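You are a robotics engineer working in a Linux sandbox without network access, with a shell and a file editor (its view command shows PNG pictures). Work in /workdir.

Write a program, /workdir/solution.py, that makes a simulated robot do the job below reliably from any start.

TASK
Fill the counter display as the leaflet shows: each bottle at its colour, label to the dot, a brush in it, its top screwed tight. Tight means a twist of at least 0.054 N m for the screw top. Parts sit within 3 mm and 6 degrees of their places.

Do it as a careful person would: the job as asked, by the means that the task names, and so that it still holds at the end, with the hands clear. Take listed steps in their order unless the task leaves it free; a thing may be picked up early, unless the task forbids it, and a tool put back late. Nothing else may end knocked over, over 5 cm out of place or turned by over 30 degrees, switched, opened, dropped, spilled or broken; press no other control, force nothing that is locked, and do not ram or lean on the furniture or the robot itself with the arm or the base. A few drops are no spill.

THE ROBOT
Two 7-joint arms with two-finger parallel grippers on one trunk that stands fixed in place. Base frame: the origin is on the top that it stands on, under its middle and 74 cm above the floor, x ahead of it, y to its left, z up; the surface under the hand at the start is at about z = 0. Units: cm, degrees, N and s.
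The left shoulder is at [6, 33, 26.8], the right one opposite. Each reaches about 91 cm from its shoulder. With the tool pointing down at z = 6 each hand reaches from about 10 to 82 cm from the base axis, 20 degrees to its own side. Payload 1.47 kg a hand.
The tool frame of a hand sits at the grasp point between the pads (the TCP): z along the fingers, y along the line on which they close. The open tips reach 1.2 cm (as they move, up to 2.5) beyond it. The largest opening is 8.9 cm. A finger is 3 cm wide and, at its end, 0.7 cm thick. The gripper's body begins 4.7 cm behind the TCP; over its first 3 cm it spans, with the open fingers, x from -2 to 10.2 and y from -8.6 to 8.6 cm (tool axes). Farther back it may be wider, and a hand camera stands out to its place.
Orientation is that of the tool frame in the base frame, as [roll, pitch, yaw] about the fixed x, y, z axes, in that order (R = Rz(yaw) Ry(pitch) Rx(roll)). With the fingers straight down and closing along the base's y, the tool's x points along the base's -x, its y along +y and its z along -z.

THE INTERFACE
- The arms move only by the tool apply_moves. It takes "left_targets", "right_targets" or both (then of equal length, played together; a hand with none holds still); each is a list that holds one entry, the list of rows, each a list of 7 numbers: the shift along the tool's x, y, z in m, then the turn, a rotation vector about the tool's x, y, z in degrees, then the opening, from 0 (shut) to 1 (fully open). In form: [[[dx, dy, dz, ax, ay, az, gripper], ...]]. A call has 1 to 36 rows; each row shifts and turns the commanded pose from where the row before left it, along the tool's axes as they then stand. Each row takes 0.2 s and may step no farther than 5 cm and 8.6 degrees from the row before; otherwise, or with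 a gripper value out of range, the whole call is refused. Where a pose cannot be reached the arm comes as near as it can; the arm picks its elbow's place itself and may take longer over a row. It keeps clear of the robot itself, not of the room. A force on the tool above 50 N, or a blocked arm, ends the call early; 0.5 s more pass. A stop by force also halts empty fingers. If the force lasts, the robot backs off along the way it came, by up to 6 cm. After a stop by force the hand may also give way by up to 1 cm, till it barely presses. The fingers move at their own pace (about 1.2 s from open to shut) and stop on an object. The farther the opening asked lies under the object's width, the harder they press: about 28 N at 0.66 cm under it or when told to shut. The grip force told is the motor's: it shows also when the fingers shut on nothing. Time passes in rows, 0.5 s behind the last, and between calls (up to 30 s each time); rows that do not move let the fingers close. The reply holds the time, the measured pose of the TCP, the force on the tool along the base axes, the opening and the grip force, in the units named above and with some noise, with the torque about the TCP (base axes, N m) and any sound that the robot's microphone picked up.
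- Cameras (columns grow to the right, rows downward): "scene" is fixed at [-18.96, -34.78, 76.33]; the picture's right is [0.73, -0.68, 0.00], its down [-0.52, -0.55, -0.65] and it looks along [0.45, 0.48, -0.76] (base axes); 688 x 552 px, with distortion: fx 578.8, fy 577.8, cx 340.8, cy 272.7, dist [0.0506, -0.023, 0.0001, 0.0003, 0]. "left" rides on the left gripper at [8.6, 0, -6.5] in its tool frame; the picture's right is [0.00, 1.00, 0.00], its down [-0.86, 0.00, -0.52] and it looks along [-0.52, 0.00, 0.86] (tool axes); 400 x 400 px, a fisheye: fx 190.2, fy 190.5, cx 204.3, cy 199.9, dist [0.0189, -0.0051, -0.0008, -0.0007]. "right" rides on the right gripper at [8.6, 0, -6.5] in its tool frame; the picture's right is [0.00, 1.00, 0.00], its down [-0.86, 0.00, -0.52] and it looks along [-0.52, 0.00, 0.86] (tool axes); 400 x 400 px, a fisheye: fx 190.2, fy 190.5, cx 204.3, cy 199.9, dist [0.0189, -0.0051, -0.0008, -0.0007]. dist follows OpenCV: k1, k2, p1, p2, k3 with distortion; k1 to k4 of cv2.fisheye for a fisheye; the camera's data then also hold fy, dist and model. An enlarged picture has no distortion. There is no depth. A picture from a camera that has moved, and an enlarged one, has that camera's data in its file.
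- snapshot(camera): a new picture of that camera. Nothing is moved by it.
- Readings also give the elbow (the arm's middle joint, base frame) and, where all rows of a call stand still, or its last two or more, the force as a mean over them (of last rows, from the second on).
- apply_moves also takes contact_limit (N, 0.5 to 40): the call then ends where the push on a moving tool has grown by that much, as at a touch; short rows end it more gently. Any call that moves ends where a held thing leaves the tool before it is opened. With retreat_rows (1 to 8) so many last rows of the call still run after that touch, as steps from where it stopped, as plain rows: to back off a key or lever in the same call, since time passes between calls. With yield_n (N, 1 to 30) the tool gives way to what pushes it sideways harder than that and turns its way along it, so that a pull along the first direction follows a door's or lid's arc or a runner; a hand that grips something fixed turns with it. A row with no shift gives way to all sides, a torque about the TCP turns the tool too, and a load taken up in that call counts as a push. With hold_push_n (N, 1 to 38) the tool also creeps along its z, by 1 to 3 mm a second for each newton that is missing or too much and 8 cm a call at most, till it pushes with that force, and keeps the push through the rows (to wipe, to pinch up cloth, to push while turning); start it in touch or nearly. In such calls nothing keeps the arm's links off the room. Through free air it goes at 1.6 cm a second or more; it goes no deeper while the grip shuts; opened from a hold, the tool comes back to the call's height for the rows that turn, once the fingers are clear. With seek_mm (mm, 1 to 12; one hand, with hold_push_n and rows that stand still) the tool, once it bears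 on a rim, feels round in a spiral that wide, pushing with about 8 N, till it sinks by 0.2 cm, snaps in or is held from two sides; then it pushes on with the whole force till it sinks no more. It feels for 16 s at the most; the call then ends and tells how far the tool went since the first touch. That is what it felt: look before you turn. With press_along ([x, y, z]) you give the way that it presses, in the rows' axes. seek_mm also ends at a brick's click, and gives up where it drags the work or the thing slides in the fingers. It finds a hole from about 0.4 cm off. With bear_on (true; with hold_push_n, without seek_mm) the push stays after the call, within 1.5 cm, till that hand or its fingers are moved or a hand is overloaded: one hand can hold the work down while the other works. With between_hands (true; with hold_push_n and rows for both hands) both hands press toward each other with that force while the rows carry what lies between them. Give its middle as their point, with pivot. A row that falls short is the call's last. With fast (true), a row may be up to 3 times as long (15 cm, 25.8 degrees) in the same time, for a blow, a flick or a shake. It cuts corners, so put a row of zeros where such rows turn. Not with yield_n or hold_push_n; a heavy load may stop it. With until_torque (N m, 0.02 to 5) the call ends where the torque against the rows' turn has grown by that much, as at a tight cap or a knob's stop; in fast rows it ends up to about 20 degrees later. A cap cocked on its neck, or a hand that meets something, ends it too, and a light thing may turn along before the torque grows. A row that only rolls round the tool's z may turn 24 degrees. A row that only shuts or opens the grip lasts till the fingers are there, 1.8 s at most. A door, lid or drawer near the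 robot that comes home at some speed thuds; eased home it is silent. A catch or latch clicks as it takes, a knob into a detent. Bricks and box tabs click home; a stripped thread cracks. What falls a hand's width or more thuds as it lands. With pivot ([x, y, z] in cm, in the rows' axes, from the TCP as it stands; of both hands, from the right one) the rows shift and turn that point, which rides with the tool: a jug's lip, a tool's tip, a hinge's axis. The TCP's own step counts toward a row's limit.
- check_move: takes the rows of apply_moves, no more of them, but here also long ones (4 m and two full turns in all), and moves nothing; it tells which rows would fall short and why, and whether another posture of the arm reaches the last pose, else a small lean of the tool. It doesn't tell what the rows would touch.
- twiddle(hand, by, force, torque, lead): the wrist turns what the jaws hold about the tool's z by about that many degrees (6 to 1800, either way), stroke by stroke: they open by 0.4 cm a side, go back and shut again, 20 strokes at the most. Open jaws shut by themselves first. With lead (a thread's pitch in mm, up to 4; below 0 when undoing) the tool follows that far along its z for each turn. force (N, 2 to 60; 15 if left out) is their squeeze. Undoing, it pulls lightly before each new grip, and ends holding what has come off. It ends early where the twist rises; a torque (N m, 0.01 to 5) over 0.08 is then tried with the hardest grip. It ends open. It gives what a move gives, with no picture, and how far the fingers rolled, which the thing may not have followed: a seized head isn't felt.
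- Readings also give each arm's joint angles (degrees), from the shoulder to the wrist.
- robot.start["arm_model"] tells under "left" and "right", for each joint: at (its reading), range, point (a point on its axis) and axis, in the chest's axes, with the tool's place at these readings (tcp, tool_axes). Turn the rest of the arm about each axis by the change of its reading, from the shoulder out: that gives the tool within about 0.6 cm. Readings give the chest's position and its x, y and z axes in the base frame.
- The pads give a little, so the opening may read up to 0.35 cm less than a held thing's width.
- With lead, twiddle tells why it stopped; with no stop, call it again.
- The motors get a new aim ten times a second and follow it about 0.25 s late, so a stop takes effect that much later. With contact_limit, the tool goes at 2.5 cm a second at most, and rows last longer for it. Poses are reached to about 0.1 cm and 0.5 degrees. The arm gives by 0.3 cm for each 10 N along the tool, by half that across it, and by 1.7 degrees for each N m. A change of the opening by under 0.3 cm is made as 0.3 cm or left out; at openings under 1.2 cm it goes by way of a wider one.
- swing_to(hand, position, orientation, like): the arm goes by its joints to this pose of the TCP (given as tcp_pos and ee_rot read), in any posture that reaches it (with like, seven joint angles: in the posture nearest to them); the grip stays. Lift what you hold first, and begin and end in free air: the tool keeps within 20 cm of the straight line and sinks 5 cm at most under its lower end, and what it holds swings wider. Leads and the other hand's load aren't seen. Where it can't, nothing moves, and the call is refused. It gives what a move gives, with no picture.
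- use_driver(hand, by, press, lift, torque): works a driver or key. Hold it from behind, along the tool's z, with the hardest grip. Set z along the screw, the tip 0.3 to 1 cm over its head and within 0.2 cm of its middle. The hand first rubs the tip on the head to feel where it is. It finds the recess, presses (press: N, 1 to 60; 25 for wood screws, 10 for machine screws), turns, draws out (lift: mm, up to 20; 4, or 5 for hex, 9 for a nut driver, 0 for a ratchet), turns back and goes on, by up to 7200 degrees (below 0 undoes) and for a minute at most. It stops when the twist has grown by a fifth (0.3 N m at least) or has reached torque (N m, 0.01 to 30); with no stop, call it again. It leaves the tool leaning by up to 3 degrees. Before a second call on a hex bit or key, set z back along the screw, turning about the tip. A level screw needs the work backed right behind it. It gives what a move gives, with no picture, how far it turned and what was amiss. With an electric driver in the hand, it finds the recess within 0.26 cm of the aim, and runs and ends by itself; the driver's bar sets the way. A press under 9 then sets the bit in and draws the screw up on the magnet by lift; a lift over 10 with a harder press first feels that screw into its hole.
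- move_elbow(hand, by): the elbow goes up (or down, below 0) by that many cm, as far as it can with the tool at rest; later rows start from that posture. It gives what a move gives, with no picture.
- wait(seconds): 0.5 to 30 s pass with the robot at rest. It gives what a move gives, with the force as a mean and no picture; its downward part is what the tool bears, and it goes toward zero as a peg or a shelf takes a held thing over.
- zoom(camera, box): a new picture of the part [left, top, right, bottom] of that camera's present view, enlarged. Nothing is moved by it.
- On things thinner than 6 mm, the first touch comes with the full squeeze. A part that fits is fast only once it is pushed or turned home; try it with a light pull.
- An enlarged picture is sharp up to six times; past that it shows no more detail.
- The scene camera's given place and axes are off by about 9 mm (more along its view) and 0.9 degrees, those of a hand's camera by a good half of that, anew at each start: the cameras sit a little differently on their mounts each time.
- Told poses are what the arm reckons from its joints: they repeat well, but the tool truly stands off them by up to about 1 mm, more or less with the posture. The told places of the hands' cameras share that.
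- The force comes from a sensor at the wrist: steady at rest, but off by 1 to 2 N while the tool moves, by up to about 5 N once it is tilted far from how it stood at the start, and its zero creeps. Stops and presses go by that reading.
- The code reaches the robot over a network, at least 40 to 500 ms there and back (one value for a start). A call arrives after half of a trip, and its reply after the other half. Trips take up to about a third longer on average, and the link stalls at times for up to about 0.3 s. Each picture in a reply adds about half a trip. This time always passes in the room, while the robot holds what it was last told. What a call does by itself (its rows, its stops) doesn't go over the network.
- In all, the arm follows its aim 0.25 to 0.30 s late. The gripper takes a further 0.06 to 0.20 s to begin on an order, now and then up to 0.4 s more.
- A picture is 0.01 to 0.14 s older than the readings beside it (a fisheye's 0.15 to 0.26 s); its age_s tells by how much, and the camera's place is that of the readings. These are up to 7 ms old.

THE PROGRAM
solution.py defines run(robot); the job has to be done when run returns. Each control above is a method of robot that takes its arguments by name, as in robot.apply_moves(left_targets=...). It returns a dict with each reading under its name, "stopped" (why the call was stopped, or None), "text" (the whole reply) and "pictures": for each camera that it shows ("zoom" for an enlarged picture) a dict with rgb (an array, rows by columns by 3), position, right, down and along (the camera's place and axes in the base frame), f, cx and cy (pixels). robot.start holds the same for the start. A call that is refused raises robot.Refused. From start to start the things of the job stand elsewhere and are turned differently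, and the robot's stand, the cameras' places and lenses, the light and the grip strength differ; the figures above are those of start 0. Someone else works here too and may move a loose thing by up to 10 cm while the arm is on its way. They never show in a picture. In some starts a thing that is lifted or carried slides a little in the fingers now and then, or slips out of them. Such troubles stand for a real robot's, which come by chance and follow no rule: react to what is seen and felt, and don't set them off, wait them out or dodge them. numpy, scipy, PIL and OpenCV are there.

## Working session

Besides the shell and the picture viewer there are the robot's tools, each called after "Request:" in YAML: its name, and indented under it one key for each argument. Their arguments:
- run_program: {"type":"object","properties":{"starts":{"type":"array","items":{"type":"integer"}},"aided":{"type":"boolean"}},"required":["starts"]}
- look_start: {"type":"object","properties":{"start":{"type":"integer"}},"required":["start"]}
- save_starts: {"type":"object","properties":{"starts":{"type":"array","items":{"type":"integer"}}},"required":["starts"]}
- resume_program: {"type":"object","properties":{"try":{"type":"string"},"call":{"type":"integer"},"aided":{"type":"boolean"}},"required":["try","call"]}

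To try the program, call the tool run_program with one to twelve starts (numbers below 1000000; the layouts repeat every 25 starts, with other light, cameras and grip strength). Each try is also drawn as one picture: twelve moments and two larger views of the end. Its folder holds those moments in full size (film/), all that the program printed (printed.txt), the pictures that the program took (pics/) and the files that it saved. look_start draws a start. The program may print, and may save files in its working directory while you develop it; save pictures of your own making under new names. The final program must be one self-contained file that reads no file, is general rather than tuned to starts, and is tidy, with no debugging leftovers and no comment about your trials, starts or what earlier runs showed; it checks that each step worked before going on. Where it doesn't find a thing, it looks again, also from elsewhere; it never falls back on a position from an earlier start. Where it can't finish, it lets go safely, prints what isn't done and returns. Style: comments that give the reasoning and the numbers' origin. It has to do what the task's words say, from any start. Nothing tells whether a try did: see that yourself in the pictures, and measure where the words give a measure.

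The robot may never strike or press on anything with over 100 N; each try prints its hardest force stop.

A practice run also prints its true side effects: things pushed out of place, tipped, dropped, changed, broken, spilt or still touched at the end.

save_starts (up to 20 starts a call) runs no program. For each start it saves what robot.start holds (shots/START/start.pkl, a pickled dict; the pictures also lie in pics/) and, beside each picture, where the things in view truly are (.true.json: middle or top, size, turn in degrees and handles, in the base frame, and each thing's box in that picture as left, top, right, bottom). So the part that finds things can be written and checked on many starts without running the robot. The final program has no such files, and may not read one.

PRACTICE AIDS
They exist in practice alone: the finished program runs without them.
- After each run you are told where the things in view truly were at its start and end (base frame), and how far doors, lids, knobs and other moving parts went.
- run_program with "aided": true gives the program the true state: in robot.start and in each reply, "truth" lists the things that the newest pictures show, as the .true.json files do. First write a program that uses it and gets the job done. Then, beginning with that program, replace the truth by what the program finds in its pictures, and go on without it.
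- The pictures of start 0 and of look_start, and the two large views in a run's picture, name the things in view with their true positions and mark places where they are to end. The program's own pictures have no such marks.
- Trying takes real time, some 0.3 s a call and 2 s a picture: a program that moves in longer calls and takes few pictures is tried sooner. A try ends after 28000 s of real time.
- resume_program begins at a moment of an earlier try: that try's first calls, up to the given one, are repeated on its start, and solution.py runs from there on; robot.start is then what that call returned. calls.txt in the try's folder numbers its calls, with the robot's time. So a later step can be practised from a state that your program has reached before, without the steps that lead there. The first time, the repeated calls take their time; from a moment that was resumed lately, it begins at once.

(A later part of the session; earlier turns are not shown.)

```bash
cd /workdir && cat src/20_picture.py src/25_fitting.py src/60_display.py src/65_map.py src/66_close.py
```

```text
# ======================================================================================
# Pictures
# ======================================================================================

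# A hand camera's told place and axes (right, down, along) in the tool frame.
CAMERA_PLACE = vec(8.6, 0.0, -6.5)
CAMERA_AXES = rot("y", -31.13) @ rot("z", 90.0)

# The tints (see Picture.tint) of the green table and of grey under the room's light.
TABLE_TINT, GREY_TINT = vec(0.21, 0.06), vec(0.03, 0.15)


class Mount:
    """How a camera really sits on its hand: its place, and its turn from the told axes."""

    def __init__(self):
        self.place, self.twist = CAMERA_PLACE.copy(), np.zeros(3)


class Picture:
    """A hand camera's picture, whole (a fisheye) or enlarged (a pinhole)."""

    def __init__(self, data, tool, mount):
        self.rgb, self.tool, self.mount = data["rgb"], tool, mount
        self.focal = vec(data["f"], data.get("fy", data["f"]))
        self.middle = vec(data["cx"], data["cy"])
        self.fisheye = data["dist"] if data.get("model") == "fisheye" else None
        u, _, vt = np.linalg.svd(vec(data["right"], data["down"], data["along"]).T)
        self.told_axes = u @ vt

    @property
    def camera(self):
        """The camera's pose. The told axes have more digits than the tool's reading."""
        tool_axes = self.told_axes @ CAMERA_AXES.T
        return Pose(self.tool.p + tool_axes @ self.mount.place,
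                    self.told_axes @ turn(self.mount.twist))

    def pixels(self, v):
        """The pixels at which directions in the camera's frame appear."""
        if self.fisheye is None:
            return v[..., :2] / np.maximum(v[..., 2:], 1e-3) * self.focal + self.middle
        side = np.hypot(v[..., 0], v[..., 1]) + 1e-9
        angle = np.minimum(np.arctan2(side, v[..., 2]), 1.6)
        bent = angle * np.polyval([*self.fisheye[::-1], 1.0], angle * angle)
        return v[..., :2] * (bent / side)[..., None] * self.focal + self.middle

    def project(self, points):
        return self.pixels(self.camera.local(points))

    def inside(self, pixels, border=1):
        size = vec(*self.rgb.shape[1::-1])
        return np.all((pixels >= border) & (pixels <= size - 1 - border), axis=-1)

    def read(self, image, pixels):
        """Interpolated values of an image of this picture's size; zero outside it."""
        flat = pixels.reshape(-1, 2).astype(np.float32)
        padded = np.resize(flat, (len(flat) // 1024 + 1, 1024, 2))   # remap takes no long rows
        values = cv2.remap(image, padded, None, cv2.INTER_LINEAR)
        values = values.reshape((-1,) + image.shape[2:])[:len(flat)]
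        return values.reshape(pixels.shape[:-1] + image.shape[2:])

    def sample(self, image, points):
        return self.read(image, self.project(points))

    @cached_property
    def logs(self):
        """Logarithms of the colours: their differences don't change with the light."""
        return np.log(cv2.GaussianBlur(self.rgb.astype(np.float32), (0, 0), 0.8) + 10)

    @cached_property
    def tint(self):
        """Per pixel, how green and how warm it is."""
        red, green, blue = cv2.split(self.logs)
        return np.dstack([green - (red + blue) / 2, red - blue])

    @cached_property
    def table(self):
        """The table's tint and brightness here; each picture has a colour cast of its own."""
        tint, bright = self.tint[::3, ::3], self.logs[::3, ::3, 1]
        like = (norm((tint - TABLE_TINT) / (0.1, 0.4)) < 1) & (bright > 3.8)
        if like.mean() < 0.02:
            return TABLE_TINT, float(np.median(bright))
        return np.median(tint[like], axis=0), float(np.median(bright[like]))

    def unlike(self, tint):
        """0 on a ground of this tint, in light or shade, and 1 on other colours or grey."""
        off = norm((self.tint - tint) / (0.2, 0.5))
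        return np.clip((off - 0.2) / 0.6, 0, 1).astype(np.float32)

    @cached_property
    def tinted(self):
        return self.unlike(self.table[0])

    @cached_property
    def apart(self):
        """As tinted, for whole pictures: a small green thing shows mainly by being dark."""
        bright, weight = self.logs[..., 1], self.bare + 1e-3
        around = cv2.GaussianBlur(bright * weight, (0, 0), 8) / cv2.GaussianBlur(weight, (0, 0), 8)
        return np.maximum(self.tinted, np.clip((np.abs(around - bright) - 0.15) / 0.35, 0, 1))

    @cached_property
    def bare(self):
        """1 where the table's tint is seen for certain; dark pixels have no sure tint."""
        bare = (self.tinted < 0.4) & (self.logs[..., 1] > 3.5)
        return cv2.morphologyEx(np.uint8(bare), cv2.MORPH_OPEN, np.ones((3, 3))).astype(np.float32)

    @cached_property
    def white(self):
        """The weakest colour, as a share of the brightest white in the picture."""
        weakest = cv2.GaussianBlur(self.rgb.min(axis=2).astype(np.float32), (0, 0), 0.7)
        return weakest / max(np.percentile(weakest, 99.5), 1.0)


# ======================================================================================
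# Fitting shapes to pictures: first a coarse search, then their outlines
# ======================================================================================

def circle(radius, z, count=24):
    a = np.linspace(0, 2 * np.pi, count, endpoint=False)
    return np.c_[radius * np.cos(a), radius * np.sin(a), np.full(count, z)]


def patch(middle, half, pitch, z):
    """A level square of points about a middle."""
    steps = pitch * np.arange(-round(half / pitch), round(half / pitch) + 1)
    return grid(middle[0] + steps, middle[1] + steps, [z])[:, :, 0]


def correlate(values, weights):
    return cv2.filter2D(values.astype(np.float32), -1, weights.astype(np.float32),
                        borderType=cv2.BORDER_CONSTANT)


def contrast(inside, outside):
    """Weights that give the mean of one region less the mean of another."""
    return inside / inside.sum() - outside / outside.sum()


def within(local, middle, half):
    return np.all(np.abs(local[..., :2] - middle) <= half, axis=-1)


def best_place(points, scores, yaws, near=None, reach=None):
    """The best score and its pose, from scores(yaw) on a patch of points."""
    barred = 0.0 if near is None else 1e6 * (norm(points[..., :2] - near[:2]) > reach)
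    best = (-np.inf, None)
    for yaw in yaws:
        score = scores(yaw) - barred
        i = np.unravel_index(score.argmax(), score.shape)
        if score[i] > best[0]:
            best = (float(score[i]), upright(points[i] * (1, 1, 0), yaw))
    return best


def outline(picture, points, count=64):
    """Points spread along the outline of a convex shape, and its normals in the picture."""
    pixels = picture.project(points)
    ring = cv2.convexHull(pixels.astype(np.float32), returnPoints=False)[:, 0]
    sides = np.roll(pixels[ring], -1, axis=0) - pixels[ring]
    ends = np.cumsum(norm(sides))
    places = (np.arange(count) + 0.5) / count * ends[-1]
    i = np.searchsorted(ends, places)
    share = ((ends[i] - places) / norm(sides[i]))[:, None]
    return (share * points[ring[i]] + (1 - share) * points[np.roll(ring, -1)[i]],
            unit(sides[i, ::-1] * (1, -1)))


def slide_on_table(pose, change, about):
    """Shift a pose along x and y and, with a third number, turn it about the vertical."""
    turned = rot("z", np.degrees(change[2]) if len(change) > 2 else 0.0)
    return Pose(about + turned @ (pose.p - about) + (change[0], change[1], 0), turned @ pose.R)


def fit_outline(views, points, pose, freedoms=3, reaches=(0.4, 0.25, 0.15, 0.1), far_only=False):
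    """Move a convex shape until its outline lies where each view's image falls off.

    views are pairs of a picture and an image of it that is high on the shape. Blur makes a
    shape look larger or smaller all round, so each view's outline may also grow. far_only
    leaves out the edges of an upper face under which the thing's side is seen.
    Gives the pose, the share of the outline that fits, and the growth.
    """
    for reach in reaches:
        about = pose.at(points.mean(axis=0))
        offsets = np.linspace(-reach, reach, 41)
        slopes, misses, strengths = [], [], []
        for index, (picture, image) in enumerate(views):
            edge, normals = outline(picture, pose.at(points))
            scale = picture.focal[0] / picture.camera.local(about)[2]    # pixels to the cm
            pixels = picture.project(edge)
            probes = pixels[:, None] + normals[:, None] * (offsets * scale)[:, None]
            apron = normals[:, None] * max(1.5, 0.04 * scale)
            fall = picture.read(image, probes - apron) - picture.read(image, probes + apron)
            seen = picture.inside(probes, 3).all(axis=1)
            if far_only:
                downward = picture.project(edge - UP) - pixels
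                seen &= np.sum(downward * normals, axis=1) < 0.15 * scale
            fall *= 1 - 0.3 * (offsets / reach) ** 2
            peak = np.maximum(fall - 0.7 * fall.max(axis=1, keepdims=True), 0) + 1e-9
            peak[np.abs(offsets - offsets[fall.argmax(axis=1), None]) > 0.08] = 0
            misses.append((peak @ offsets / peak.sum(axis=1))[seen])
            strengths.append(fall.max(axis=1)[seen])
            nudged = [slide_on_table(pose, change, about).at(pose.local(edge))
                      for change in 0.01 * np.eye(freedoms)]
            slope = [np.sum((picture.project(p) - pixels) * normals, axis=1) / (0.01 * scale)
                     for p in nudged]
            growth = np.tile(np.arange(len(views)) == index, (len(edge), 1))
            slopes.append(np.c_[np.transpose(slope), growth][seen])
        slopes, misses, strengths = map(np.concatenate, (slopes, misses, strengths))
        sharp = strengths > 0.12
        if sharp.sum() < 12:
            return pose, 0.0, 0.0
        weights = sharp * np.minimum(strengths, 0.4) / 0.4
        damping = np.diag([0.05] * freedoms + [3.0] * len(views))
        left = misses * 0
        for _ in range(5):
            robust = weights / (1 + (left / (0.2 * reach)) ** 2)
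            change = np.linalg.solve(slopes.T * robust @ slopes + damping,
                                     slopes.T @ (robust * misses))
            left = misses - slopes @ change
        pose = slide_on_table(pose, change[:freedoms], about)
    fitting = np.sum(sharp & (np.abs(left) < 0.6 * reach))
    expected = max(len(sharp), (24 if far_only else 40) * len(views))
    return pose, fitting / expected, float(change[freedoms:].mean())


# ======================================================================================
# Finding the display, and learning from its dots how the cameras sit
# ======================================================================================

def search_display(picture, near, reach, yaws):
    """The display's rough pose: a dark slab with a row of bright dots along one side."""
    points = patch(near, reach + 20, 0.3, DISPLAY_TOP)
    bright = np.minimum(np.exp(picture.logs.max(axis=2) - picture.table[1]), 1.0)
    pixels = picture.project(points)
    bright = np.where(picture.inside(pixels), picture.read(bright, pixels), 0.5)
    bare = picture.read(picture.bare, pixels)
    kernel = patch((0, 0), 20, 0.3, 0)

    def scores(yaw):
        local = kernel @ rot("z", yaw)
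        slab = within(local, (0, 3.3), (15.7, 4.7))
        round_it = within(local, (0, 3.3), (18, 7)) & ~within(local, (0, 3.3), (16.5, 5.5))
        to_dot = np.hypot(local[..., 0] % 5 - 2.5, local[..., 1])
        between = slab & (np.abs(local[..., 1]) < 1.4) & (to_dot > 1.3)
        dots = slab & (to_dot < DOT_RADIUS) & (np.abs(local[..., 0]) < 15)
        # Bare table inside the slab counts heavily: the dots alone also fit a pitch further on.
        return (correlate(bright, contrast(dots, between))
                + correlate(bare, 0.5 * round_it / round_it.sum() - 1.5 * slab / slab.sum()))

    score, pose = best_place(points, scores, yaws, near, reach)
    return pose if score > 0.5 else None


def measure_dots(picture, display, reach):
    """The middles of the dots that are wholly in view, by their white rings."""
    radius = norm(patch((0, 0), 1.25, 0.05, 0))
    weights = contrast((radius > 0.7) & (radius < DOT_RADIUS), (radius > 1.0) & (radius < 1.25))
    found = {}
    for k, guess in enumerate(display.at(DOTS)):
        if not picture.inside(picture.project(guess), 5):
            continue
        points = patch(guess, reach + 1.3, 0.05, DISPLAY_TOP)
        score = correlate(picture.sample(picture.white, points), weights)
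        _, rough = best_place(points, lambda _: score, [0], guess, reach)
        dot, fitting, growth = fit_outline([(picture, picture.white)],
                                           circle(DOT_RADIUS, DISPLAY_TOP, 48), rough, 2,
                                           (0.25, 0.12, 0.06))
        if fitting > 0.85 and abs(growth) < 0.1:
            found[k] = dot.raised(DISPLAY_TOP).p
    return found


def display_from_dots(dots, display):
    """The pose that puts the dots where they were seen; few dots change the yaw little."""
    model, seen = DOTS[list(dots)], np.array(list(dots.values()))
    along = (model - model.mean(axis=0))[:, 0] @ (seen - seen.mean(axis=0))
    yaw = heading(along + 30 * display.R[:, 0])
    return upright((seen - model @ rot("z", yaw).T).mean(axis=0) * (1, 1, 0), yaw)


def calibrate(mount, sightings, display):
    """Set the camera's mount so that the dots stand still from view to view.

    sightings are a picture, a dot's number and the pixel at which that dot is seen. Gives
    the display's pose and the miss that is left, in cm.
    """
    def misses(x):
        mount.place, mount.twist = CAMERA_PLACE + x[:3], x[3:6]
        dots = upright((x[6], x[7], 0), x[8]).at(DOTS)
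        out = [(picture.project(dots[k]) - pixel) / picture.focal
               * picture.camera.local(dots[k])[2] for picture, k, pixel in sightings]
        return np.concatenate(out + [0.01 * x[:6]])    # the told mount is a weak hint

    fit = least_squares(misses, [0] * 6 + [*display.p[:2], display.yaw], loss="soft_l1",
                        f_scale=0.05, x_scale=1.0, diff_step=None)
    left = np.sqrt(np.mean(misses(fit.x)[:-6] ** 2))
    return upright((fit.x[6], fit.x[7], 0), fit.x[8]), float(left)


# ======================================================================================
# A map of the table from many whole pictures
# ======================================================================================

class TableMap:
    """Where something stands: a place that looks bare from a few sides is empty."""

    PITCH = 0.33

    def __init__(self, pictures, xs=(-12, 56), ys=(-95, 95)):
        self.points = grid(np.arange(*xs, self.PITCH), np.arange(*ys, self.PITCH), [0])[:, :, 0]
        # Lying tops show at the lower level, and white bottles best at the upper one.
        self.sharp, self.low = self.level(pictures, 1.0)
        _, self.high = self.level(pictures, 2.4)

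    def level(self, pictures, z):
        """The least that any view shows, and the mean of the three tenths that show least."""
        views = np.full((len(pictures) + 1,) + self.points.shape[:2], np.nan, np.float32)
        for view, picture in zip(views, pictures):
            v = picture.camera.local(self.points + UP * z)
            seen = (v[..., 2] > 0.52 * norm(v)) & (norm(v) < 62)
            view[seen] = picture.read(picture.apart, picture.pixels(v[seen]))
        count = np.maximum(np.isfinite(views).sum(axis=0) * 3 // 10, 1)
        sums = np.cumsum(np.sort(np.nan_to_num(views, nan=1.0), axis=0), axis=0)
        return sums[0], np.take_along_axis(sums, count[None] - 1, axis=0)[0] / count

    def explained(self, things, margin):
        """The cells that belong to the robot or to one of these things."""
        solids = Solids(FIXTURES + [box for thing in things for box in thing.boxes()])
        return np.array([np.minimum(solids.distance(row + UP), solids.distance(row + 3 * UP))
                         for row in self.points]) < margin

    def find_block(self, kind, things, near=None, reach=None):
        """The pose of the rack or of the card's rest, by its footprint; or None."""
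        half = vec(*SHAPES[kind][0][1][:2]) / 2
        # Less one, so that the space beyond the map counts as filled.
        unexplained = np.minimum(1.5 * self.sharp, 1) * ~self.explained(things, 0.6) - 1
        kernel = patch((0, 0), half[0] + 3.5, self.PITCH, 0)

        def scores(yaw):
            local = kernel @ rot("z", yaw)
            rim = within(local, 0, half + 1.7) & ~within(local, 0, half + 0.3)
            return correlate(unexplained, contrast(within(local, 0, half), rim))

        score, pose = best_place(self.points, scores, range(-180, 0, 2), near, reach)
        dbg("block", kind, score, pose.p, pose.yaw)  # DBG
        return pose if score > 0.62 else None

    def spots(self, things):
        """Scores and places of small things that aren't among these, the likeliest first."""
        there = np.maximum(self.low, self.high) * ~self.explained(things, 0.7)
        radius = norm(patch((0, 0), 3.4, self.PITCH, 0))
        score = correlate(there - 1, contrast(radius < 0.95, (radius > 2.4) & (radius < 3.4)))
        # The table's edges and the furniture are no small things.
        disc = np.uint8(radius < 3.4)
        broad = cv2.morphologyEx(np.uint8(there > 0.5), cv2.MORPH_OPEN, disc, borderValue=1)
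        score *= 1 - 0.7 * cv2.dilate(broad, np.ones((9, 9)))
        peaks = (score == ndimage.maximum_filter(score, 9)) & (score > 0.12)
        return sorted(zip(score[peaks], self.points[peaks]), key=lambda spot: -spot[0])


# ======================================================================================
# Small things in enlarged pictures: what they are, where, and which way round
# ======================================================================================

def cylinder(radius, bottom, top):
    return np.vstack([circle(radius, bottom), circle(radius, top)])


# The convex part of each thing that stands out (of a bottle, the polish in its glass),
# and the faint parts that tell its ends apart.
CORES = {"bottle": box_corners((2.44, 2.44, 3.06)) + (0, 0, 1.83),
         "top": cylinder(TOP_WIDTH / 2, 0, TOP_LENGTH),
         "brush": cylinder(HEAD_WIDTH / 2, BRUSH_LENGTH - 1, BRUSH_LENGTH),
         "card": box_corners((CARD_LENGTH, CARD_THICKNESS, 9.8)) + (0, 0, 6.1)}
STEMS = {"bottle": cylinder(0.65, 3.7, BOTTLE_HEIGHT), "brush": cylinder(0.17, 0, 4.2)}

# How a thing can rest with its core over the origin, and the yaws that look different.
LYING = {"bottle": Pose((-1.83, 0, BOTTLE_WIDTH / 2), rot("y", 90)),
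         "top": Pose((-TOP_LENGTH / 2, 0, TOP_WIDTH / 2), rot("y", 90)),
         "brush": Pose((-4.7, 0, 0.15), rot("y", 84))}
STANCES = [("bottle", Pose(), range(0, 90, 10)), ("top", Pose(), [0]),
           ("bottle", LYING["bottle"], range(0, 360, 10)), ("top", LYING["top"], range(0, 180, 10)),
           ("brush", LYING["brush"], range(0, 360, 6))]


def plain_part(thing):
    """The core's points that can be relied on: a bottle's glass sides mirror the table."""
    points = CORES[thing.kind]
    if thing.kind == "bottle":
        return points[np.argsort(thing.pose.at(points)[:, 2])[4:]]
    return points


def match_shape(views, thing, turns, reach):
    """The score and pose, near a thing's own, at which its silhouettes fit the views best."""
    pitch, half = 0.1, 60
    middle = thing.pose.at(plain_part(thing).mean(axis=0))
    points = patch(middle, reach + 6, pitch, middle[2])
    shown = [np.where(picture.inside(picture.project(points)), picture.sample(image, points), 0.3)
             for picture, image in views]
    stem = [STEMS[thing.kind]] if thing.kind in STEMS and thing.base is None else []
    stance = thing.pose.shifted(-middle * (1, 1, 0))

    def shadow(parts, pose, eye):
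        mask = np.zeros((2 * half + 1,) * 2, np.float32)
        for part in parts:
            rays = pose.at(part) - eye
            on_plane = eye + rays * (middle[2] - eye[2]) / rays[:, 2:]
            cells = (on_plane - middle)[:, 1::-1] / pitch + half
            cv2.fillConvexPoly(mask, cv2.convexHull(np.int32(cells * 8)), 1, shift=3)
        return mask

    def scores(yaw):
        pose, total = upright(middle * (1, 1, 0), yaw) @ stance, 0.0
        for (picture, _), image in zip(views, shown):
            plain = shadow([plain_part(thing)] + stem, pose, picture.camera.p)
            whole = shadow([CORES[thing.kind]] + stem, pose, picture.camera.p)
            rim = cv2.dilate(whole, np.ones((3, 3)), iterations=4) - whole
            total = total + correlate(image, contrast(plain + whole, rim)) / len(views)
        return total

    score, place = best_place(points, scores, turns, middle, reach)
    return score, place @ stance


def locate(pictures, thing, turns=(-10, 0, 10), reach=1.0):
    """A small thing's pose near its supposed one, and how well that fits, from 0 to 1."""
    views = [(picture, picture.tinted) for picture in pictures]
    if thing.base is not None:      # a brush's head, against the wood of the rack
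        wood = thing.pose.at(circle(1.6, RACK_TOP - thing.pose.p[2]))
        views = [(p, p.unlike(np.median(p.sample(p.tint, wood), axis=0))) for p in pictures]
    is_round = thing.kind != "bottle" and abs(thing.pose.R[2, 2]) > 0.9
    score, pose = match_shape(views, thing, [0] if is_round else turns, reach)
    pose, fitting, growth = fit_outline(views, plain_part(thing), pose, 2 if is_round else 3,
                                        far_only=thing.kind == "bottle")
    return (score + fitting * (abs(growth) < 0.12)) / 2, pose


def locate_card(picture, card):
    pale = np.minimum(picture.tinted, np.exp(picture.logs.min(axis=2) - picture.table[1]))
    pose, fitting, _ = fit_outline([(picture, pale)], CORES["card"], card.pose,
                                   reaches=(1.0, 0.6, 0.3, 0.2, 0.12))
    return fitting, pose


def recognise(pictures, near, reach):
    """How well the likeliest small thing about here fits, and that thing."""
    found = []
    for kind, stance, yaws in STANCES:
        score, pose = locate(pictures, Thing(kind, stance.shifted(near * (1, 1, 0))), yaws, reach)
        found.append((score, Thing(kind, pose)))
    dbg("recognise", near, np.array([score for score, _ in found]))  # DBG
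    return max(found, key=lambda pair: pair[0])


def inked(picture, face):
    """How much fine dark print a face bears: 1 or more on a label, under 0.4 on glass."""
    steps = np.linspace(-0.78, 0.78, 48)
    bright = picture.sample(picture.logs, face.at(grid(steps, steps, [0])[:, :, 0])).mean(axis=2)
    lines = cv2.morphologyEx(cv2.blur(bright, (1, 5)), cv2.MORPH_BLACKHAT, np.ones((1, 17)))
    return float(lines.mean()) / 0.06


def hollow(picture, face):
    """How much darker a bore is than its rim: 1 or more at a top's open end."""
    bore, rim = (picture.sample(picture.logs, face.at(circle(radius, 0))).mean(axis=1)
                 for radius in (0.45, 0.78))
    return float(np.median(rim - bore)) / 0.12


END_FOR_END = Pose((0, 0, TOP_LENGTH), rot("y", 180))

# The turns that leave a thing's shape as it is, the face (z outward) that tells them apart,
# and the measure of what marks that face.
MARKS = {"bottle": ([upright((0, 0, 0), 90 * k) for k in range(4)],
                    Pose((0, -BOTTLE_WIDTH / 2, 2.15), rot("x", 90)), inked),
         "top": ([Pose(), END_FOR_END], Pose((0, 0, 0), rot("x", 180)), hollow)}


def faces(thing):
    turns, face, _ = MARKS[thing.kind]
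    return [thing.pose @ turned @ face for turned in turns]


def read_marks(picture, thing):
    """Note what a picture shows of a thing's faces. Tells if that turned the thing's frame."""
    if thing.kind not in MARKS:
        return False
    turns, _, measure = MARKS[thing.kind]
    for k, face in enumerate(faces(thing)):
        if unit(picture.camera.p - face.p) @ face.R[:, 2] > 0.33:
            thing.marks[k] = np.fmax(thing.marks[k], measure(picture, face))
    best = int(np.nan_to_num(thing.marks, nan=0.5).argmax())
    thing.pose, thing.marks = thing.pose @ turns[best], np.roll(thing.marks, -best)
    return best != 0


def colour_at(picture, points):
    """A colour as its way from grey, at most 1 long and free of the picture's own cast."""
    tint = np.median(picture.sample(picture.tint, points), axis=0) - picture.table[0] + TABLE_TINT
    away = (tint - GREY_TINT) * (1.15, 1.0)
    return away / (norm(away) + 0.3)


def polish_colour(picture, bottle):
    upper = bottle.pose.at(plain_part(bottle))
    return colour_at(picture, upper.mean(axis=0) + circle(0.98, 0))
```

```bash
cd /workdir && cat dev/wrap.py dev/build.py dev/ed.py dev/env.py dev/tr.sh dev/pics.py dev/u5.py dev/u6.py; ls runs 2>/dev/null | tail -5; ls
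```

```text
# ---- development wrapper ----
import pickle as _pk, time as _tm, sys as _sys, traceback as _tb
np.set_printoptions(precision=2,suppress=True,linewidth=250)
_S={'log':[],'t':0,'f':None,'truth':None,'link':None}
def dbg(*a):
    if _S['f'] is None: _S['f']=open('trace.txt','w')
    print('%.0f'%_S['t'],*[round(float(x),2) if isinstance(x,(float,np.floating)) else x for x in a],file=_S['f'],flush=True)
_call=Link.call
def _logged(self,control,**a):
    _S['link']=self
    try: r=_call(self,control,**a)
    except Trouble as e:
        h=a.get('hand'); dbg('REFUSED',control,e,h and np.array(a.get('like',[])),h and self.readings[h+'_joint angles'],h and self.readings[('left' if h=='right' else 'right')+'_joint angles']); raise
    _S['t']=self.readings['time']; _S['n']=_S.get('n',0)+1
    if r.get('truth') is not None: _S['truth']=r['truth']
    odd=[l for l in r['text'].split('\n') if not l.startswith(('left_','right_','chest','time','left joints','right joints')) and 'changed by as much' not in l]
    odd=[l[:200] for l in odd]
    if odd and control not in('snapshot','zoom'): dbg('  TEXT',control,odd)
    if control in('snapshot','zoom'): _S['data']={k:v for k,v in list(r['pictures'].values())[0].items() if k!='rgb'}
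    return r
Link.call=_logged
def _wrap_pic(name):
    f=getattr(Hand,name)
    def g(self,*a):
        p=f(self,*a)
        if p is not None:
            p.n=len(_S['log']); fr=_sys._getframe(1)
            _S['log'].append(dict(tag=fr.f_code.co_name,up=fr.f_back.f_code.co_name,side=self.side,data=_S['data'],tool=(p.tool.p,p.tool.R),truth=_S['truth'],t=_S['t'],args=a,q=self.posture,oq=np.array(self.link.readings[('left' if self.side=='right' else 'right')+'_joint angles']),w=self.opening,load=self.load and (self.load.kind,self.hold.p,self.hold.R),call=_S['n']))
            _S.setdefault('mounts',{})[self.side]=self.mount
        return p
    setattr(Hand,name,g)
_wrap_pic('snapshot'); _wrap_pic('zoom')
def _finish(main):
    def run(robot):
        t0=_tm.time(); _S['start']={k:v for k,v in robot.start.items() if k!='pictures'}
        try: main(robot)
        except Exception: dbg(_tb.format_exc()); print(_tb.format_exc()[-600:])
        _pk.dump(dict(log=_S['log'],start=_S['start'],mounts={s:(m.place,m.twist) for s,m in _S.get('mounts',{}).items()}),open('log.pkl','wb')); dbg('END real',_tm.time()-t0,'cpu',_tm.process_time())
    return run
if 'run' in globals(): run=_finish(run)
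def _state(job):
    def P(p): return p and (p.p,p.R)
    T=job.room.things
    return dict(things=[dict(kind=t.kind,pose=P(t.pose),base=T.index(t.base) if t.base in T else None,home=t.home,marks=t.marks,colour=t.colour) for t in T],
      hands=[dict(side=h.side,load=T.index(h.load) if h.load in T else None,hold=P(h.hold),asked=h.asked,failed=list(h.failed_postures),mount=(h.mount.place,h.mount.twist)) for h in job.room.hands],
      readings={k:v for k,v in job.link.readings.items() if k not in('pictures','truth')},sides=job.room.sides,field=job.room.furniture and job.room.furniture.field.astype(np.float16),working=job.mover.working and job.mover.working.side,dots=job.eyes.dot_colours)
def dump(job,name):
    _S['k']=_S.get('k',0)+1
    if _S['k']<12: _pk.dump(_state(job),open('state_%s_%d.pkl'%(name,_S['t']),'wb'))
def truth_of(kind,near):
    N={'bottle':'square bottle','brush':'bottle brush insert','top':'screw top','card':'header card','display':'counter display'}
    T=[t for t in _S['truth'] or [] if t['name']==N[kind]]
    t=min(T,key=lambda t:norm(vec(*t['centre'])-near),default=None)
    return t and (vec(*t['centre'])-near,t['yaw'],t['tilt'])
import sys,glob,re
def source(dbg=True):
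    s=''.join(open(f).read() for f in sorted(glob.glob('/workdir/src/*.py')))
    if not dbg: s=''.join(l for l in s.splitlines(True) if '# DBG' not in l)
    return s.rstrip()+'\n'
if __name__=='__main__':
    if sys.argv[1]=='final': s=source(False)
    else: s=source()+'\n'+open('/workdir/dev/wrap.py').read()+''.join(open('/workdir/dev/'+f).read() for f in sys.argv[2:])
    open('/workdir/solution.py','w').write(s); compile(s,'solution.py','exec'); print(len(s.splitlines()),'lines')
def sub(f,a,b):
    f='/workdir/src/'+f; s=open(f).read(); assert s.count(a)==1,(f,a,s.count(a)); open(f,'w').write(s.replace(a,b))
def cut(f,a,b,new):
    """replace from the start of a up to (not including) b"""
    f='/workdir/src/'+f; s=open(f).read(); assert s.count(a)==1,(f,a,s.count(a)); i=s.index(a); j=s.index(b,i+1) if b else len(s); open(f,'w').write(s[:i]+new+s[j:])
import sys,glob,pickle,time
sys.path.insert(0,'/workdir/dev')
import build
from mont import mont
exec(compile(build.source(),'sol','exec'))
def dbg(*a,**k): pass
np.set_printoptions(precision=2,suppress=True,linewidth=200)
def rpose(r,h): return Pose(r[h+'_tcp_pos'],Rotation.from_euler('xyz',r[h+'_ee_rot'],degrees=True).as_matrix())
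def rundirs(n): return sorted(glob.glob(f'/workdir/runs/{n:03d}_*'),key=lambda d:int(d.split('start')[-1]))
class Run:
    def __init__(s,d):
        s.d=d; s.n=int(d.split('start')[-1]); P=pickle.load(open(d+'/log.pkl','rb')); s.log=P['log']; s.start=P['start']; s.mounts={}
        for h,(p,t) in P['mounts'].items(): m=s.mounts[h]=Mount(); m.place,m.twist=p,t
        s.files=sorted([f for f in glob.glob(d+'/pics/*.png') if '/000_' not in f],key=lambda f:int(f.split('/')[-1].split('_')[0]))[-len(s.log):]
    def pic(s,i):
        e=s.log[i]; p=Picture(dict(e['data'],rgb=cv2.imread(s.files[i])[:,:,::-1].copy()),Pose(*e['tool']),s.mounts[e['side']]); p.e=e; p.n=i; return p
    def truth(s):
        out=[]
        for e in s.log:
            for t in e['truth'] or []:
                if not any(o['name']==t['name'] and norm(vec(*o['centre'])-t['centre'])<.8 for o in out): out.append(t)
        return out
def runs(*ns): return [Run(d) for n in ns for d in rundirs(n)]
def dump(*a): pass
def truth_of(*a): pass
def load_state(run,name):
    d=run.d if hasattr(run,'d') else run; S=pickle.load(open(sorted(glob.glob(f'{d}/state_{name}*.pkl'))[0],'rb')); st=pickle.load(open(d+'/log.pkl','rb'))['start']
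    class R: start=dict(st,**S['readings'],pictures={'left':None,'right':None}); Refused=KeyError
    job=Job(R); room=job.room
    for t in S['things']:
        th=Thing(t['kind'],Pose(*t['pose'])); th.home,th.marks,th.colour=t['home'],t['marks'],t['colour']; room.things.append(th)
    for t,th in zip(S['things'],room.things): th.base=None if t['base'] is None else room.things[t['base']]
    for h,H in zip(S['hands'],room.hands):
        H.load=None if h['load'] is None else room.things[h['load']]; H.hold=h['hold'] and Pose(*h['hold']); H.asked=h['asked']; H.failed_postures=h['failed']; H.mount.place,H.mount.twist=h['mount']
        if H.side==S['working']: job.mover.working=H
    room.sides=S['sides']; job.eyes.dot_colours=S['dots']
    if S['field'] is not None: room.furniture=Furniture.__new__(Furniture); room.furniture.corner=vec(FURNITURE_FROM - 12, -110, 0.5); room.furniture.field=S['field'].astype(float)
    return job
#!/bin/bash
# tr.sh RUN START [from_time] [to_time] [exclude regex]
f=$(ls -d /workdir/runs/$(printf %03d $1)_start$2)/trace.txt
awk -v a=${3:-0} -v b=${4:-999999} '($1+0>=a && $1+0<=b) || $1!~/^[0-9]/' $f | grep -v "every row is in reach\|${5:-recognise}" | sed 's/  */ /g; s/\[ /[/g; s/\. / /g; s/\.\]/]/g; s/ \]/]/g' | awk '{k=$2 $3 $4 $5 $6} k!=p && k!=pp && k!=ppp {print} {ppp=pp; pp=p; p=k}' | cut -c1-${W:-150}
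from env import *
# pics.py RUN START t0 t1 [filter tag] [cols] [size]
r=Run(f'/workdir/runs/{int(sys.argv[1]):03d}_start{sys.argv[2]}'); tag=sys.argv[5] if len(sys.argv)>5 else ''
I=[i for i,e in enumerate(r.log) if float(sys.argv[3])<=e['t']<=float(sys.argv[4]) and (not tag or e['tag'] in tag.split(',') or e['up'] in tag.split(','))]
mont([r.files[i] for i in I][:30],'/workdir/view/a.png',int(sys.argv[6]) if len(sys.argv)>6 else 5,int(sys.argv[7]) if len(sys.argv)>7 else 280,['%d %d %s'%(i,r.log[i]['t'],r.log[i]['tag'] if r.log[i]['tag']!='close_up' else r.log[i]['up']) for i in I])
from env import *
for d,nm in (('022_start14','trouble_805'),('022_start0','seen'),('022_start9','seen'),('022_start3','seen')):
    job=load_state('/workdir/runs/'+d,nm); room=job.room
    for b in room.all('bottle'): room.things.remove(b)
    for th in room.all('top'):
        th.marks[:]=2
        for flip in ([0,1] if th.kind=='top' and not th.pose.is_upright else [0]):
            if flip: th.pose=th.pose@MARKS['top'][0][1]
            t0=time.time(); pl=Planner(room,job.mover,th,seat_of(th.kind,2))
            try: plan=pl.best_take()
            except Trouble: plan=None
            for g in pl.goals():
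                put=plan and pl.best_put(plan[0],plan[2],g)
                if put: break
            print(d[-2:],th.middle.round()[:2],int(th.pose.is_upright),g,plan and (plan[0].side,int(np.degrees(np.arccos(-plan[2].R[2,2]*.99999))),'cam %.1f'%(th.pose@plan[2]).R[2,0],put[1].p.round()[:2].tolist()),'%.1fs'%(time.time()-t0),flush=True)
from env import *
N={'bottle':'square bottle','brush':'bottle brush insert','top':'screw top','card':'header card'}
H={'bottle':2.45,'brush':2.6,'top':1.7,'card':5.5}
for r in runs(*map(int,sys.argv[1:])):
    out=[]
    for i,e in enumerate(r.log):
        if e['load'] and e['tag'] in('take','carry'):
            k,p,R=e['load']; tool=Pose(*e['tool']); P=tool@Pose(p,R); c=P.at((0,0,H[k]))
            T=[t for t in e['truth'] or [] if t['name']==N[k]]
            t=min(T,key=lambda t:norm(vec(*t['centre'])-c),default=None)
            if t is None: continue
            d=(vec(*t['centre'])-c)@tool.R; tilt=np.degrees(np.arccos(min(1,P.R[2,2])))
            if np.abs(d).max()>0.17 or abs(tilt-t['tilt'])>1.5: out.append('%d#%d %s %s %s tilt %d/%d w%.2f'%(e['t'],i,k,e['tag'],d,t['tilt'],tilt,e['w']))
    print(r.n,sum(1 for e in r.log if e['load'] and e['tag']=='carry'),'carries'); print('\n'.join('   '+o for o in out))
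023_start9
024_start14
024_start3
024_start7
024_start9
dev
pics
runs
shots
solution.py
src
src_bak1
start0
view
```

```bash
cd /workdir && cat dev/s1.py; W=170 dev/tr.sh 24 14 780 99999 'recognise\|confirm\|dots\|marks' | head -70
```

```text
_feel = Worker.feel_in
def feel_test(self, hand, tool):
    kind = hand.load.kind
    _S[kind] = _S.get(kind, 0) + 1
    if kind != 'brush' and _S[kind] <= 2:
        along_pads = np.cross(tool.R[:, 1], UP)
        for along, across in {'bottle': [[(0.35, 0.1), (-0.2, -0.15)], [(-0.5, 0.0), (0.0, 0.15)]], 'top': [[(0.2, 0.0), (-0.4, 0.1)], [(0.0, -0.2), (0.55, 0.0)]]}[kind][_S[kind] - 1]:
            aim = tool.shifted(along * along_pads + across * tool.R[:, 1])
            hand.move(aim.raised(RIMS[kind] + SLIDE), rest=0)
            h0 = self.touch_down(hand, aim, 3, 0.3)
            t = _S['t']
            if h0 > 0.3: hand.seek(0.6)
            dbg('SEEK', kind, along, across, h0, '%.0fs' % (_S['t'] - t), tool.local(hand.pose.p), tool.gap(hand.pose)[1], hand.reading('wrist_force'))
            hand.move(hand.aim.raised(tool.p[2] + 7 - hand.aim.p[2]), step=1.0, rest=0)
            hand.move(tool.raised(7))
            self.eyes.measure_display(hand, self.room.all('display')[0].pose.local(tool.p))
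            hand.zoom(hand.pose.at(hand.hold.at(CORES[kind].mean(axis=0))), 3.5)
            dbg('   truth', truth_of(kind, (hand.pose @ hand.hold).at((0, 0, {'bottle': 2.45, 'top': 1.7}[kind]))))
    return _feel(self, hand, tool)
Worker.feel_in = feel_test
780 PUT home None
780 PUT stand None
780 PUT lie (array([23.05, -19.34, 0.95]), array([73., 21., -0., 112., 0., 47., 21]))
793 set down top -0.09 [0 0.2 0.7]
797 TAKE top 0 [22 -18 0.95] right lean 38.0 [77 7 12 146 -32 75 164]
822 gripped top right 1.83 [0.02 0.01 -0.01]
823 PUT home None
823 PUT stand (array([22., -18., 0]), array([5., -29., -0., 170., 39., 63., 40]))
833 set down top 0.06 [-0.1 -1.3 -0.1]
837 TAKE top 0 [22 -18 1.7] left lean 0.03 [73 20 -0 111 0 48 13]
860 gripped top left 1.83 [-0.07 0.03 -0.01]
861 PUT home (array([9.62, 11.63, 5.5]), array([80., -53., 0., 168., 0., 65., -1]))
878 TEXT apply_moves ['the left tool went since the first touch: [-0.1, -0.32, -0.46]', 'stopped in row 2 (left hand): it sank and bears again, or is held from two sides;
878 SEEK top 0.2 0.0 0.41 8s [0.24 0.11 0.13] 1.4 [0.4 0.3 1.1]
881 truth (array([0.04, 0.06, 0.22]), -63.0, 1)
903 SEEK top -0.4 0.1 0.81 17s [0.46 -0.46 -0.76] 0.25 [-2 2.8 6.4]
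906 truth (array([0.05, 0.06, 0.3]), -58.0, 3)
910 feel top 0.0 0.0 0.71 [0.04 0.07 -0.71] [-0.5 0 0.8]
913 feel top -0.12 0.0 0.71 [0.09 -0.04 -0.71] [-0.2 0.2 1]
916 feel top 0.12 0.0 0.71 [-0.01 0.01 -0.71] [-0.2 0.1 1.2]
919 feel top 0.0 -0.12 0.74 [0 -0.01 -0.74] [0.3 -0.4 1.1]
922 feel top 0.0 0.12 0.68 [0.04 -0 -0.68] [0.4 -0.1 1]
925 feel top -0.24 0.0 0.68 [0.02 0.07 -0.68] [-0.4 0.2 1.1]
928 feel top 0.24 0.0 0.7 [-0.04 -0.01 -0.7] [0.1 0.3 1]
931 feel top -0.12 -0.12 0.7 [0.08 -0.02 -0.7] [-0.1 0.4 0.9]
934 feel top -0.12 0.12 0.68 [0.04 -0.03 -0.68] [0.1 -0.1 0.6]
937 feel top 0.12 -0.12 0.7 [-0.02 0.02 -0.7] [0.2 0.1 1.2]
940 feel top 0.12 0.12 0.62 [0.03 -0.02 -0.62] [0.2 -0.2 0.5]
943 feel top -0.24 -0.12 0.67 [0.03 0.02 -0.67] [-0.1 0 1.2]
946 feel top -0.24 0.12 0.6 [-0.01 -0 -0.6] [-0.1 0 0.5]
950 feel top 0.24 -0.12 0.68 [0.04 0.05 -0.68] [-0.2 -0.2 1.3]
953 feel top 0.24 0.12 0.58 [-0.04 -0.05 -0.58] [-0.4 -0.2 1.1]
956 feel top -0.36 0.0 0.56 [0.01 0.08 -0.56] [-0.4 -0.1 0.8]
959 feel top 0.36 0.0 0.61 [0.02 0.03 -0.61] [0.2 0 0.9]
962 feel top -0.36 -0.12 0.6 [0.02 0.02 -0.6] [-0.1 0.2 0.8]
965 feel top -0.36 0.12 0.54 [0.01 -0.02 -0.54] [0.7 0 0.8]
966 TROUBLE the top doesn't go in
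966 PUT stand (array([25., -15., 0]), array([68., 17., 0., 116., -0., 47., 128]))
973 TROUBLE the left hand fell short by 1.5 cm
979 TEXT apply_moves ['stops so far: 1, the hardest at 50 N', 'stopped in row 2 (left hand): the force on the tool passed its limit at 50 N (the readings are from after t
980 set down top 2.82 [0.2 0.1 1.1]
985 TEXT swing_to ['stops so far: 1, the hardest at 50 N']
992 TEXT apply_moves ['stops so far: 1, the hardest at 50 N']
992 TAKE top 0 [25.58 32.33 0.95] right lean 90.0 [73 51 -0 63 0 66 67]
997 TEXT swing_to ['stops so far: 1, the hardest at 50 N']
1006 TEXT apply_moves ['stops so far: 1, the hardest at 50 N']
1014 gripped top right 1.88 [0.02 0.01 0.04]
1015 PUT home None
1015 PUT stand None
1015 PUT lie (array([27.34, 25.43, 0.95]), array([70., 41., -0., 81., 0., 58., 3]))
1017 TEXT swing_to ['stops so far: 1, the hardest at 50 N']
1022 TEXT apply_moves ['stops so far: 1, the hardest at 50 N']
1026 set down top -0.02 [-0.3 -0.4 0.4]
1030 TAKE top 0 [28 27 0.95] left lean 58.0 [-21 -14 4 158 29 62 30]
1034 TEXT swing_to ['stops so far: 1, the hardest at 50 N']
1044 TEXT apply_moves ['stops so far: 1, the hardest at 50 N']
1050 gripped top left 1.88 [-0.02 -0.06 -0.02]
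1051 PUT home None
1051 PUT stand (array([28., 27., 0]), array([40., -48., -88., 165., 0., 55., -119]))
1051 REFUSED swing_to it found no way there; nothing moved [40.24 -47.88 -87.74 165.19 0 55.19 -119.08] [-16.9, -21.9, 6.1, 162.5, 31.8, 62.7, 34.8] [66.3, -25.8, 0.4, 56
1051 TROUBLE there is no free way for the left arm
1051 PUT home None
1051 PUT stand (array([28., 27., 0]), array([-70., -9., 35., 161., 49., 78., -161]))
1054 TEXT swing_to ['stops so far: 1, the hardest at 50 N']
1054 REFUSED swing_to it found no way there; nothing moved [-69.59 -8.64 35.14 160.98 49.14 78.03 -161.08] [-17.6, -29.9, 5.0, 159.1, 28.7, 73.3, 39.4] [66.3, -25.8, 0.4,
1054 TROUBLE there is no free way for the left arm
1054 PUT home None
1054 PUT stand (array([28., 27., 0]), array([-140., 48., 92., 165., 0., 55., -119]))
1057 TEXT swing_to ['stops so far: 1, the hardest at 50 N']
1059 REFUSED swing_to it found no way there; nothing moved [-119.77 25.55 88.92 156.24 14.18 83.39 -73.83] [-78.3, -3.1, 54.3, 150.5, 18.4, 95.1, -37.9] [66.2, -25.8, 0.5
```

```bash
cd /workdir && W=170 dev/tr.sh 24 9 930 99999 'recognise\|confirm\|dots\|marks' | head -60
```

```text
932 gripped brush left 1.2 [0.06 -0.01 0.02]
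933 PUT home (array([19.09, 13.07, 1.9]), array([57., -46., -0., 166., -0., 60., 136]))
945 feel brush 0.0 0.0 -0.03 [-0.03 0.03 0.03] [-0.5 1.4 1.2]
949 DONE brush 5 (array([0 , 0.06, -2.1]), -54.0, 0)
949 TAKE brush 5 [17.21 -10.08 5.5] left lean 0.03 [75 1 0 130 -0 49 142]
974 gripped brush left 1.2 [-0 0 0.02]
975 PUT home (array([14.11, 12.65, 1.9]), array([68., -52., -0., 169., -0., 63., 148]))
986 feel brush 0.0 0.0 -0.03 [-0.03 0.04 0.03] [-0.5 1.6 1]
991 DONE brush 6 (array([0.07, -0.04, -2.1]), -86.0, 0)
997 TAKE top 0 [2.43 21.73 0.95] left lean 58.0 [141 -23 -4 165 -13 70 -12]
1004 TROUBLE the top is turned otherwise than it seemed
1004 TAKE top 0 [21.61 26.67 1.7] right lean 0.03 [75 35 0 88 -0 57 0]
1036 gripped top right 1.88 [-0.01 0.03 -0]
1037 PUT home (array([39.05, 14.58, 5.5]), array([55., 24., -0., 96., 0., 60., -84]))
1066 TEXT apply_moves ['the right tool went since the first touch: [-0.27, -0.27, -0.58]']
1066 SEEK top 0.2 0.0 1.51 19s [-0.05 -0.33 0.07] 4.3 [3.5 0.5 4.4]
1070 truth (array([-4.12, 25.31, -13.07]), -151.0, 90)
1093 SEEK top -0.4 0.1 0.91 18s [0.79 -0.46 -0.89] 0.62 [2.6 -1.4 6.2]
1097 truth (array([-4.05, 25.31, -13.03]), -151.0, 90)
1102 feel top 0.0 0.0 0.91 [0.04 0.03 -0.91] [0.2 0.5 0.1]
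1105 feel top -0.12 0.0 0.89 [-0 0.02 -0.89] [0.4 0.2 0.4]
1108 feel top 0.12 0.0 0.87 [0.01 0.04 -0.87] [0.2 0.5 0.1]
1112 feel top 0.0 -0.12 0.9 [-0 0.05 -0.9] [0.5 0.2 0.5]
1116 feel top 0.0 0.12 0.9 [0 0.02 -0.9] [0.4 0.3 0.3]
1119 feel top -0.24 0.0 0.9 [-0 0.05 -0.9] [0.6 0.3 0.4]
1123 feel top 0.24 0.0 0.87 [0.02 0.03 -0.87] [0.5 0.5 0.7]
1126 feel top -0.12 -0.12 0.9 [0.05 0.06 -0.9] [0.3 0.2 0.2]
1130 feel top -0.12 0.12 0.89 [-0.06 0.05 -0.89] [0.4 0.4 0.3]
1134 feel top 0.12 -0.12 0.85 [-0.03 -0 -0.85] [0.2 -0.1 0.3]
1137 feel top 0.12 0.12 0.89 [0.04 0.05 -0.89] [0.5 0.3 0.5]
1141 feel top -0.24 -0.12 0.88 [-0.04 0.02 -0.88] [0.6 0.5 0.4]
1144 feel top -0.24 0.12 0.89 [0.05 0.01 -0.89] [0.4 0.3 0.2]
1148 feel top 0.24 -0.12 0.79 [-0 0.02 -0.79] [0 -0.1 0.6]
1152 feel top 0.24 0.12 0.88 [-0.03 0.02 -0.88] [0.4 0.3 0.1]
1155 feel top -0.36 0.0 0.89 [0.04 0.05 -0.89] [0.4 0.6 0.5]
1159 feel top 0.36 0.0 0.81 [-0.02 0.02 -0.81] [0.1 0.1 0.6]
1162 feel top -0.36 -0.12 0.89 [0.01 0.04 -0.89] [0.5 0.5 0.4]
1166 feel top -0.36 0.12 0.89 [-0 0.02 -0.89] [0.7 0.3 0.3]
1168 TROUBLE the top doesn't go in
1168 PUT stand (array([31., 0., 0]), array([53., 0., 0., 139., -0., 41., -22]))
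1174 TROUBLE the right hand fell short by 1.4 cm
1181 TEXT apply_moves ['stops so far: 1, the hardest at 50 N', 'stopped in row 2 (right hand): the force on the tool passed its limit at 50 N (the readings are from after
1183 set down top 2.85 [0.3 0.3 0.7]
1189 TEXT swing_to ['stops so far: 1, the hardest at 50 N']
1191 TAKE top 0 [33.14 26.04 0.95] right lean 90.0 [65 43 0 77 -0 60 -100]
1196 TEXT swing_to ['stops so far: 1, the hardest at 50 N']
1205 gripped top right 1.88 [0.04 -0.03 0.02]
1206 PUT home None
1206 PUT stand None
1206 PUT lie (array([32.2 , 28.21, 0.95]), array([67., 43., 0., 77., -0., 60., 22]))
1210 TEXT swing_to ['stops so far: 1, the hardest at 50 N']
1215 TEXT apply_moves ['stops so far: 1, the hardest at 50 N']
1221 set down top 0.01 [0.8 0.4 0.8]
1225 TAKE top 0 [31 27 0.95] right lean 58.0 [27 34 47 115 -82 33 -93]
1230 TEXT swing_to ['stops so far: 1, the hardest at 50 N']
1237 TEXT apply_moves ['stops so far: 1, the hardest at 50 N']
1244 gripped top right 1.88 [0.05 -0.01 -0.04]
1246 PUT home None
1246 PUT stand (array([31., 27., 0]), array([67., 30., 12., 113., -104., 44., 133]))
1248 TEXT swing_to ['stops so far: 1, the hardest at 50 N']
```

```bash
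cd /workdir && ls runs | tr '\n' ' '; echo; for d in runs/01[5-9]* runs/02[0-3]*; do n=$(grep -c "feel top" $d/trace.txt 2>/dev/null); [ "$n" != "0" ] && [ -n "$n" ] && { echo "== $d"; grep "feel top" $d/trace.txt | awk '{printf "%s:(%s,%s)h=%s  ", $1,$4,$5,$6} END {print ""}' | cut -c1-900; }; done
```

```text
002_start1 004_start14 005_start13 006_start13 007_start13 008_start13 009_start13 010_start13 011_start13 012_start13 013_start13 014_start13 015_start13 016_start13 017_start0 017_start21 017_start5 018_start0 018_start13 018_start20 018_start24 018_start5 018_start6 019_start13 019_start17 019_start20 019_start21 019_start24 019_start3 019_start5 019_start9 020_start0 020_start14 020_start3 020_start9 021_start0 021_start3 022_start0 022_start14 022_start3 022_start9 023_start14 023_start2 023_start9 024_start14 024_start3 024_start7 024_start9 
== runs/022_start3
1001:(0.0,0.0)h=0.0  
== runs/022_start9
939:(0.0,0.0)h=0.02  1078:(0.0,0.0)h=0.75  1081:(-0.12,0.0)h=0.74  1085:(0.12,0.0)h=0.8  1088:(0.0,-0.12)h=0.72  1092:(0.0,0.12)h=0.79  1096:(-0.24,0.0)h=0.78  1099:(0.24,0.0)h=0.81  1103:(-0.12,-0.12)h=-0.18  
```

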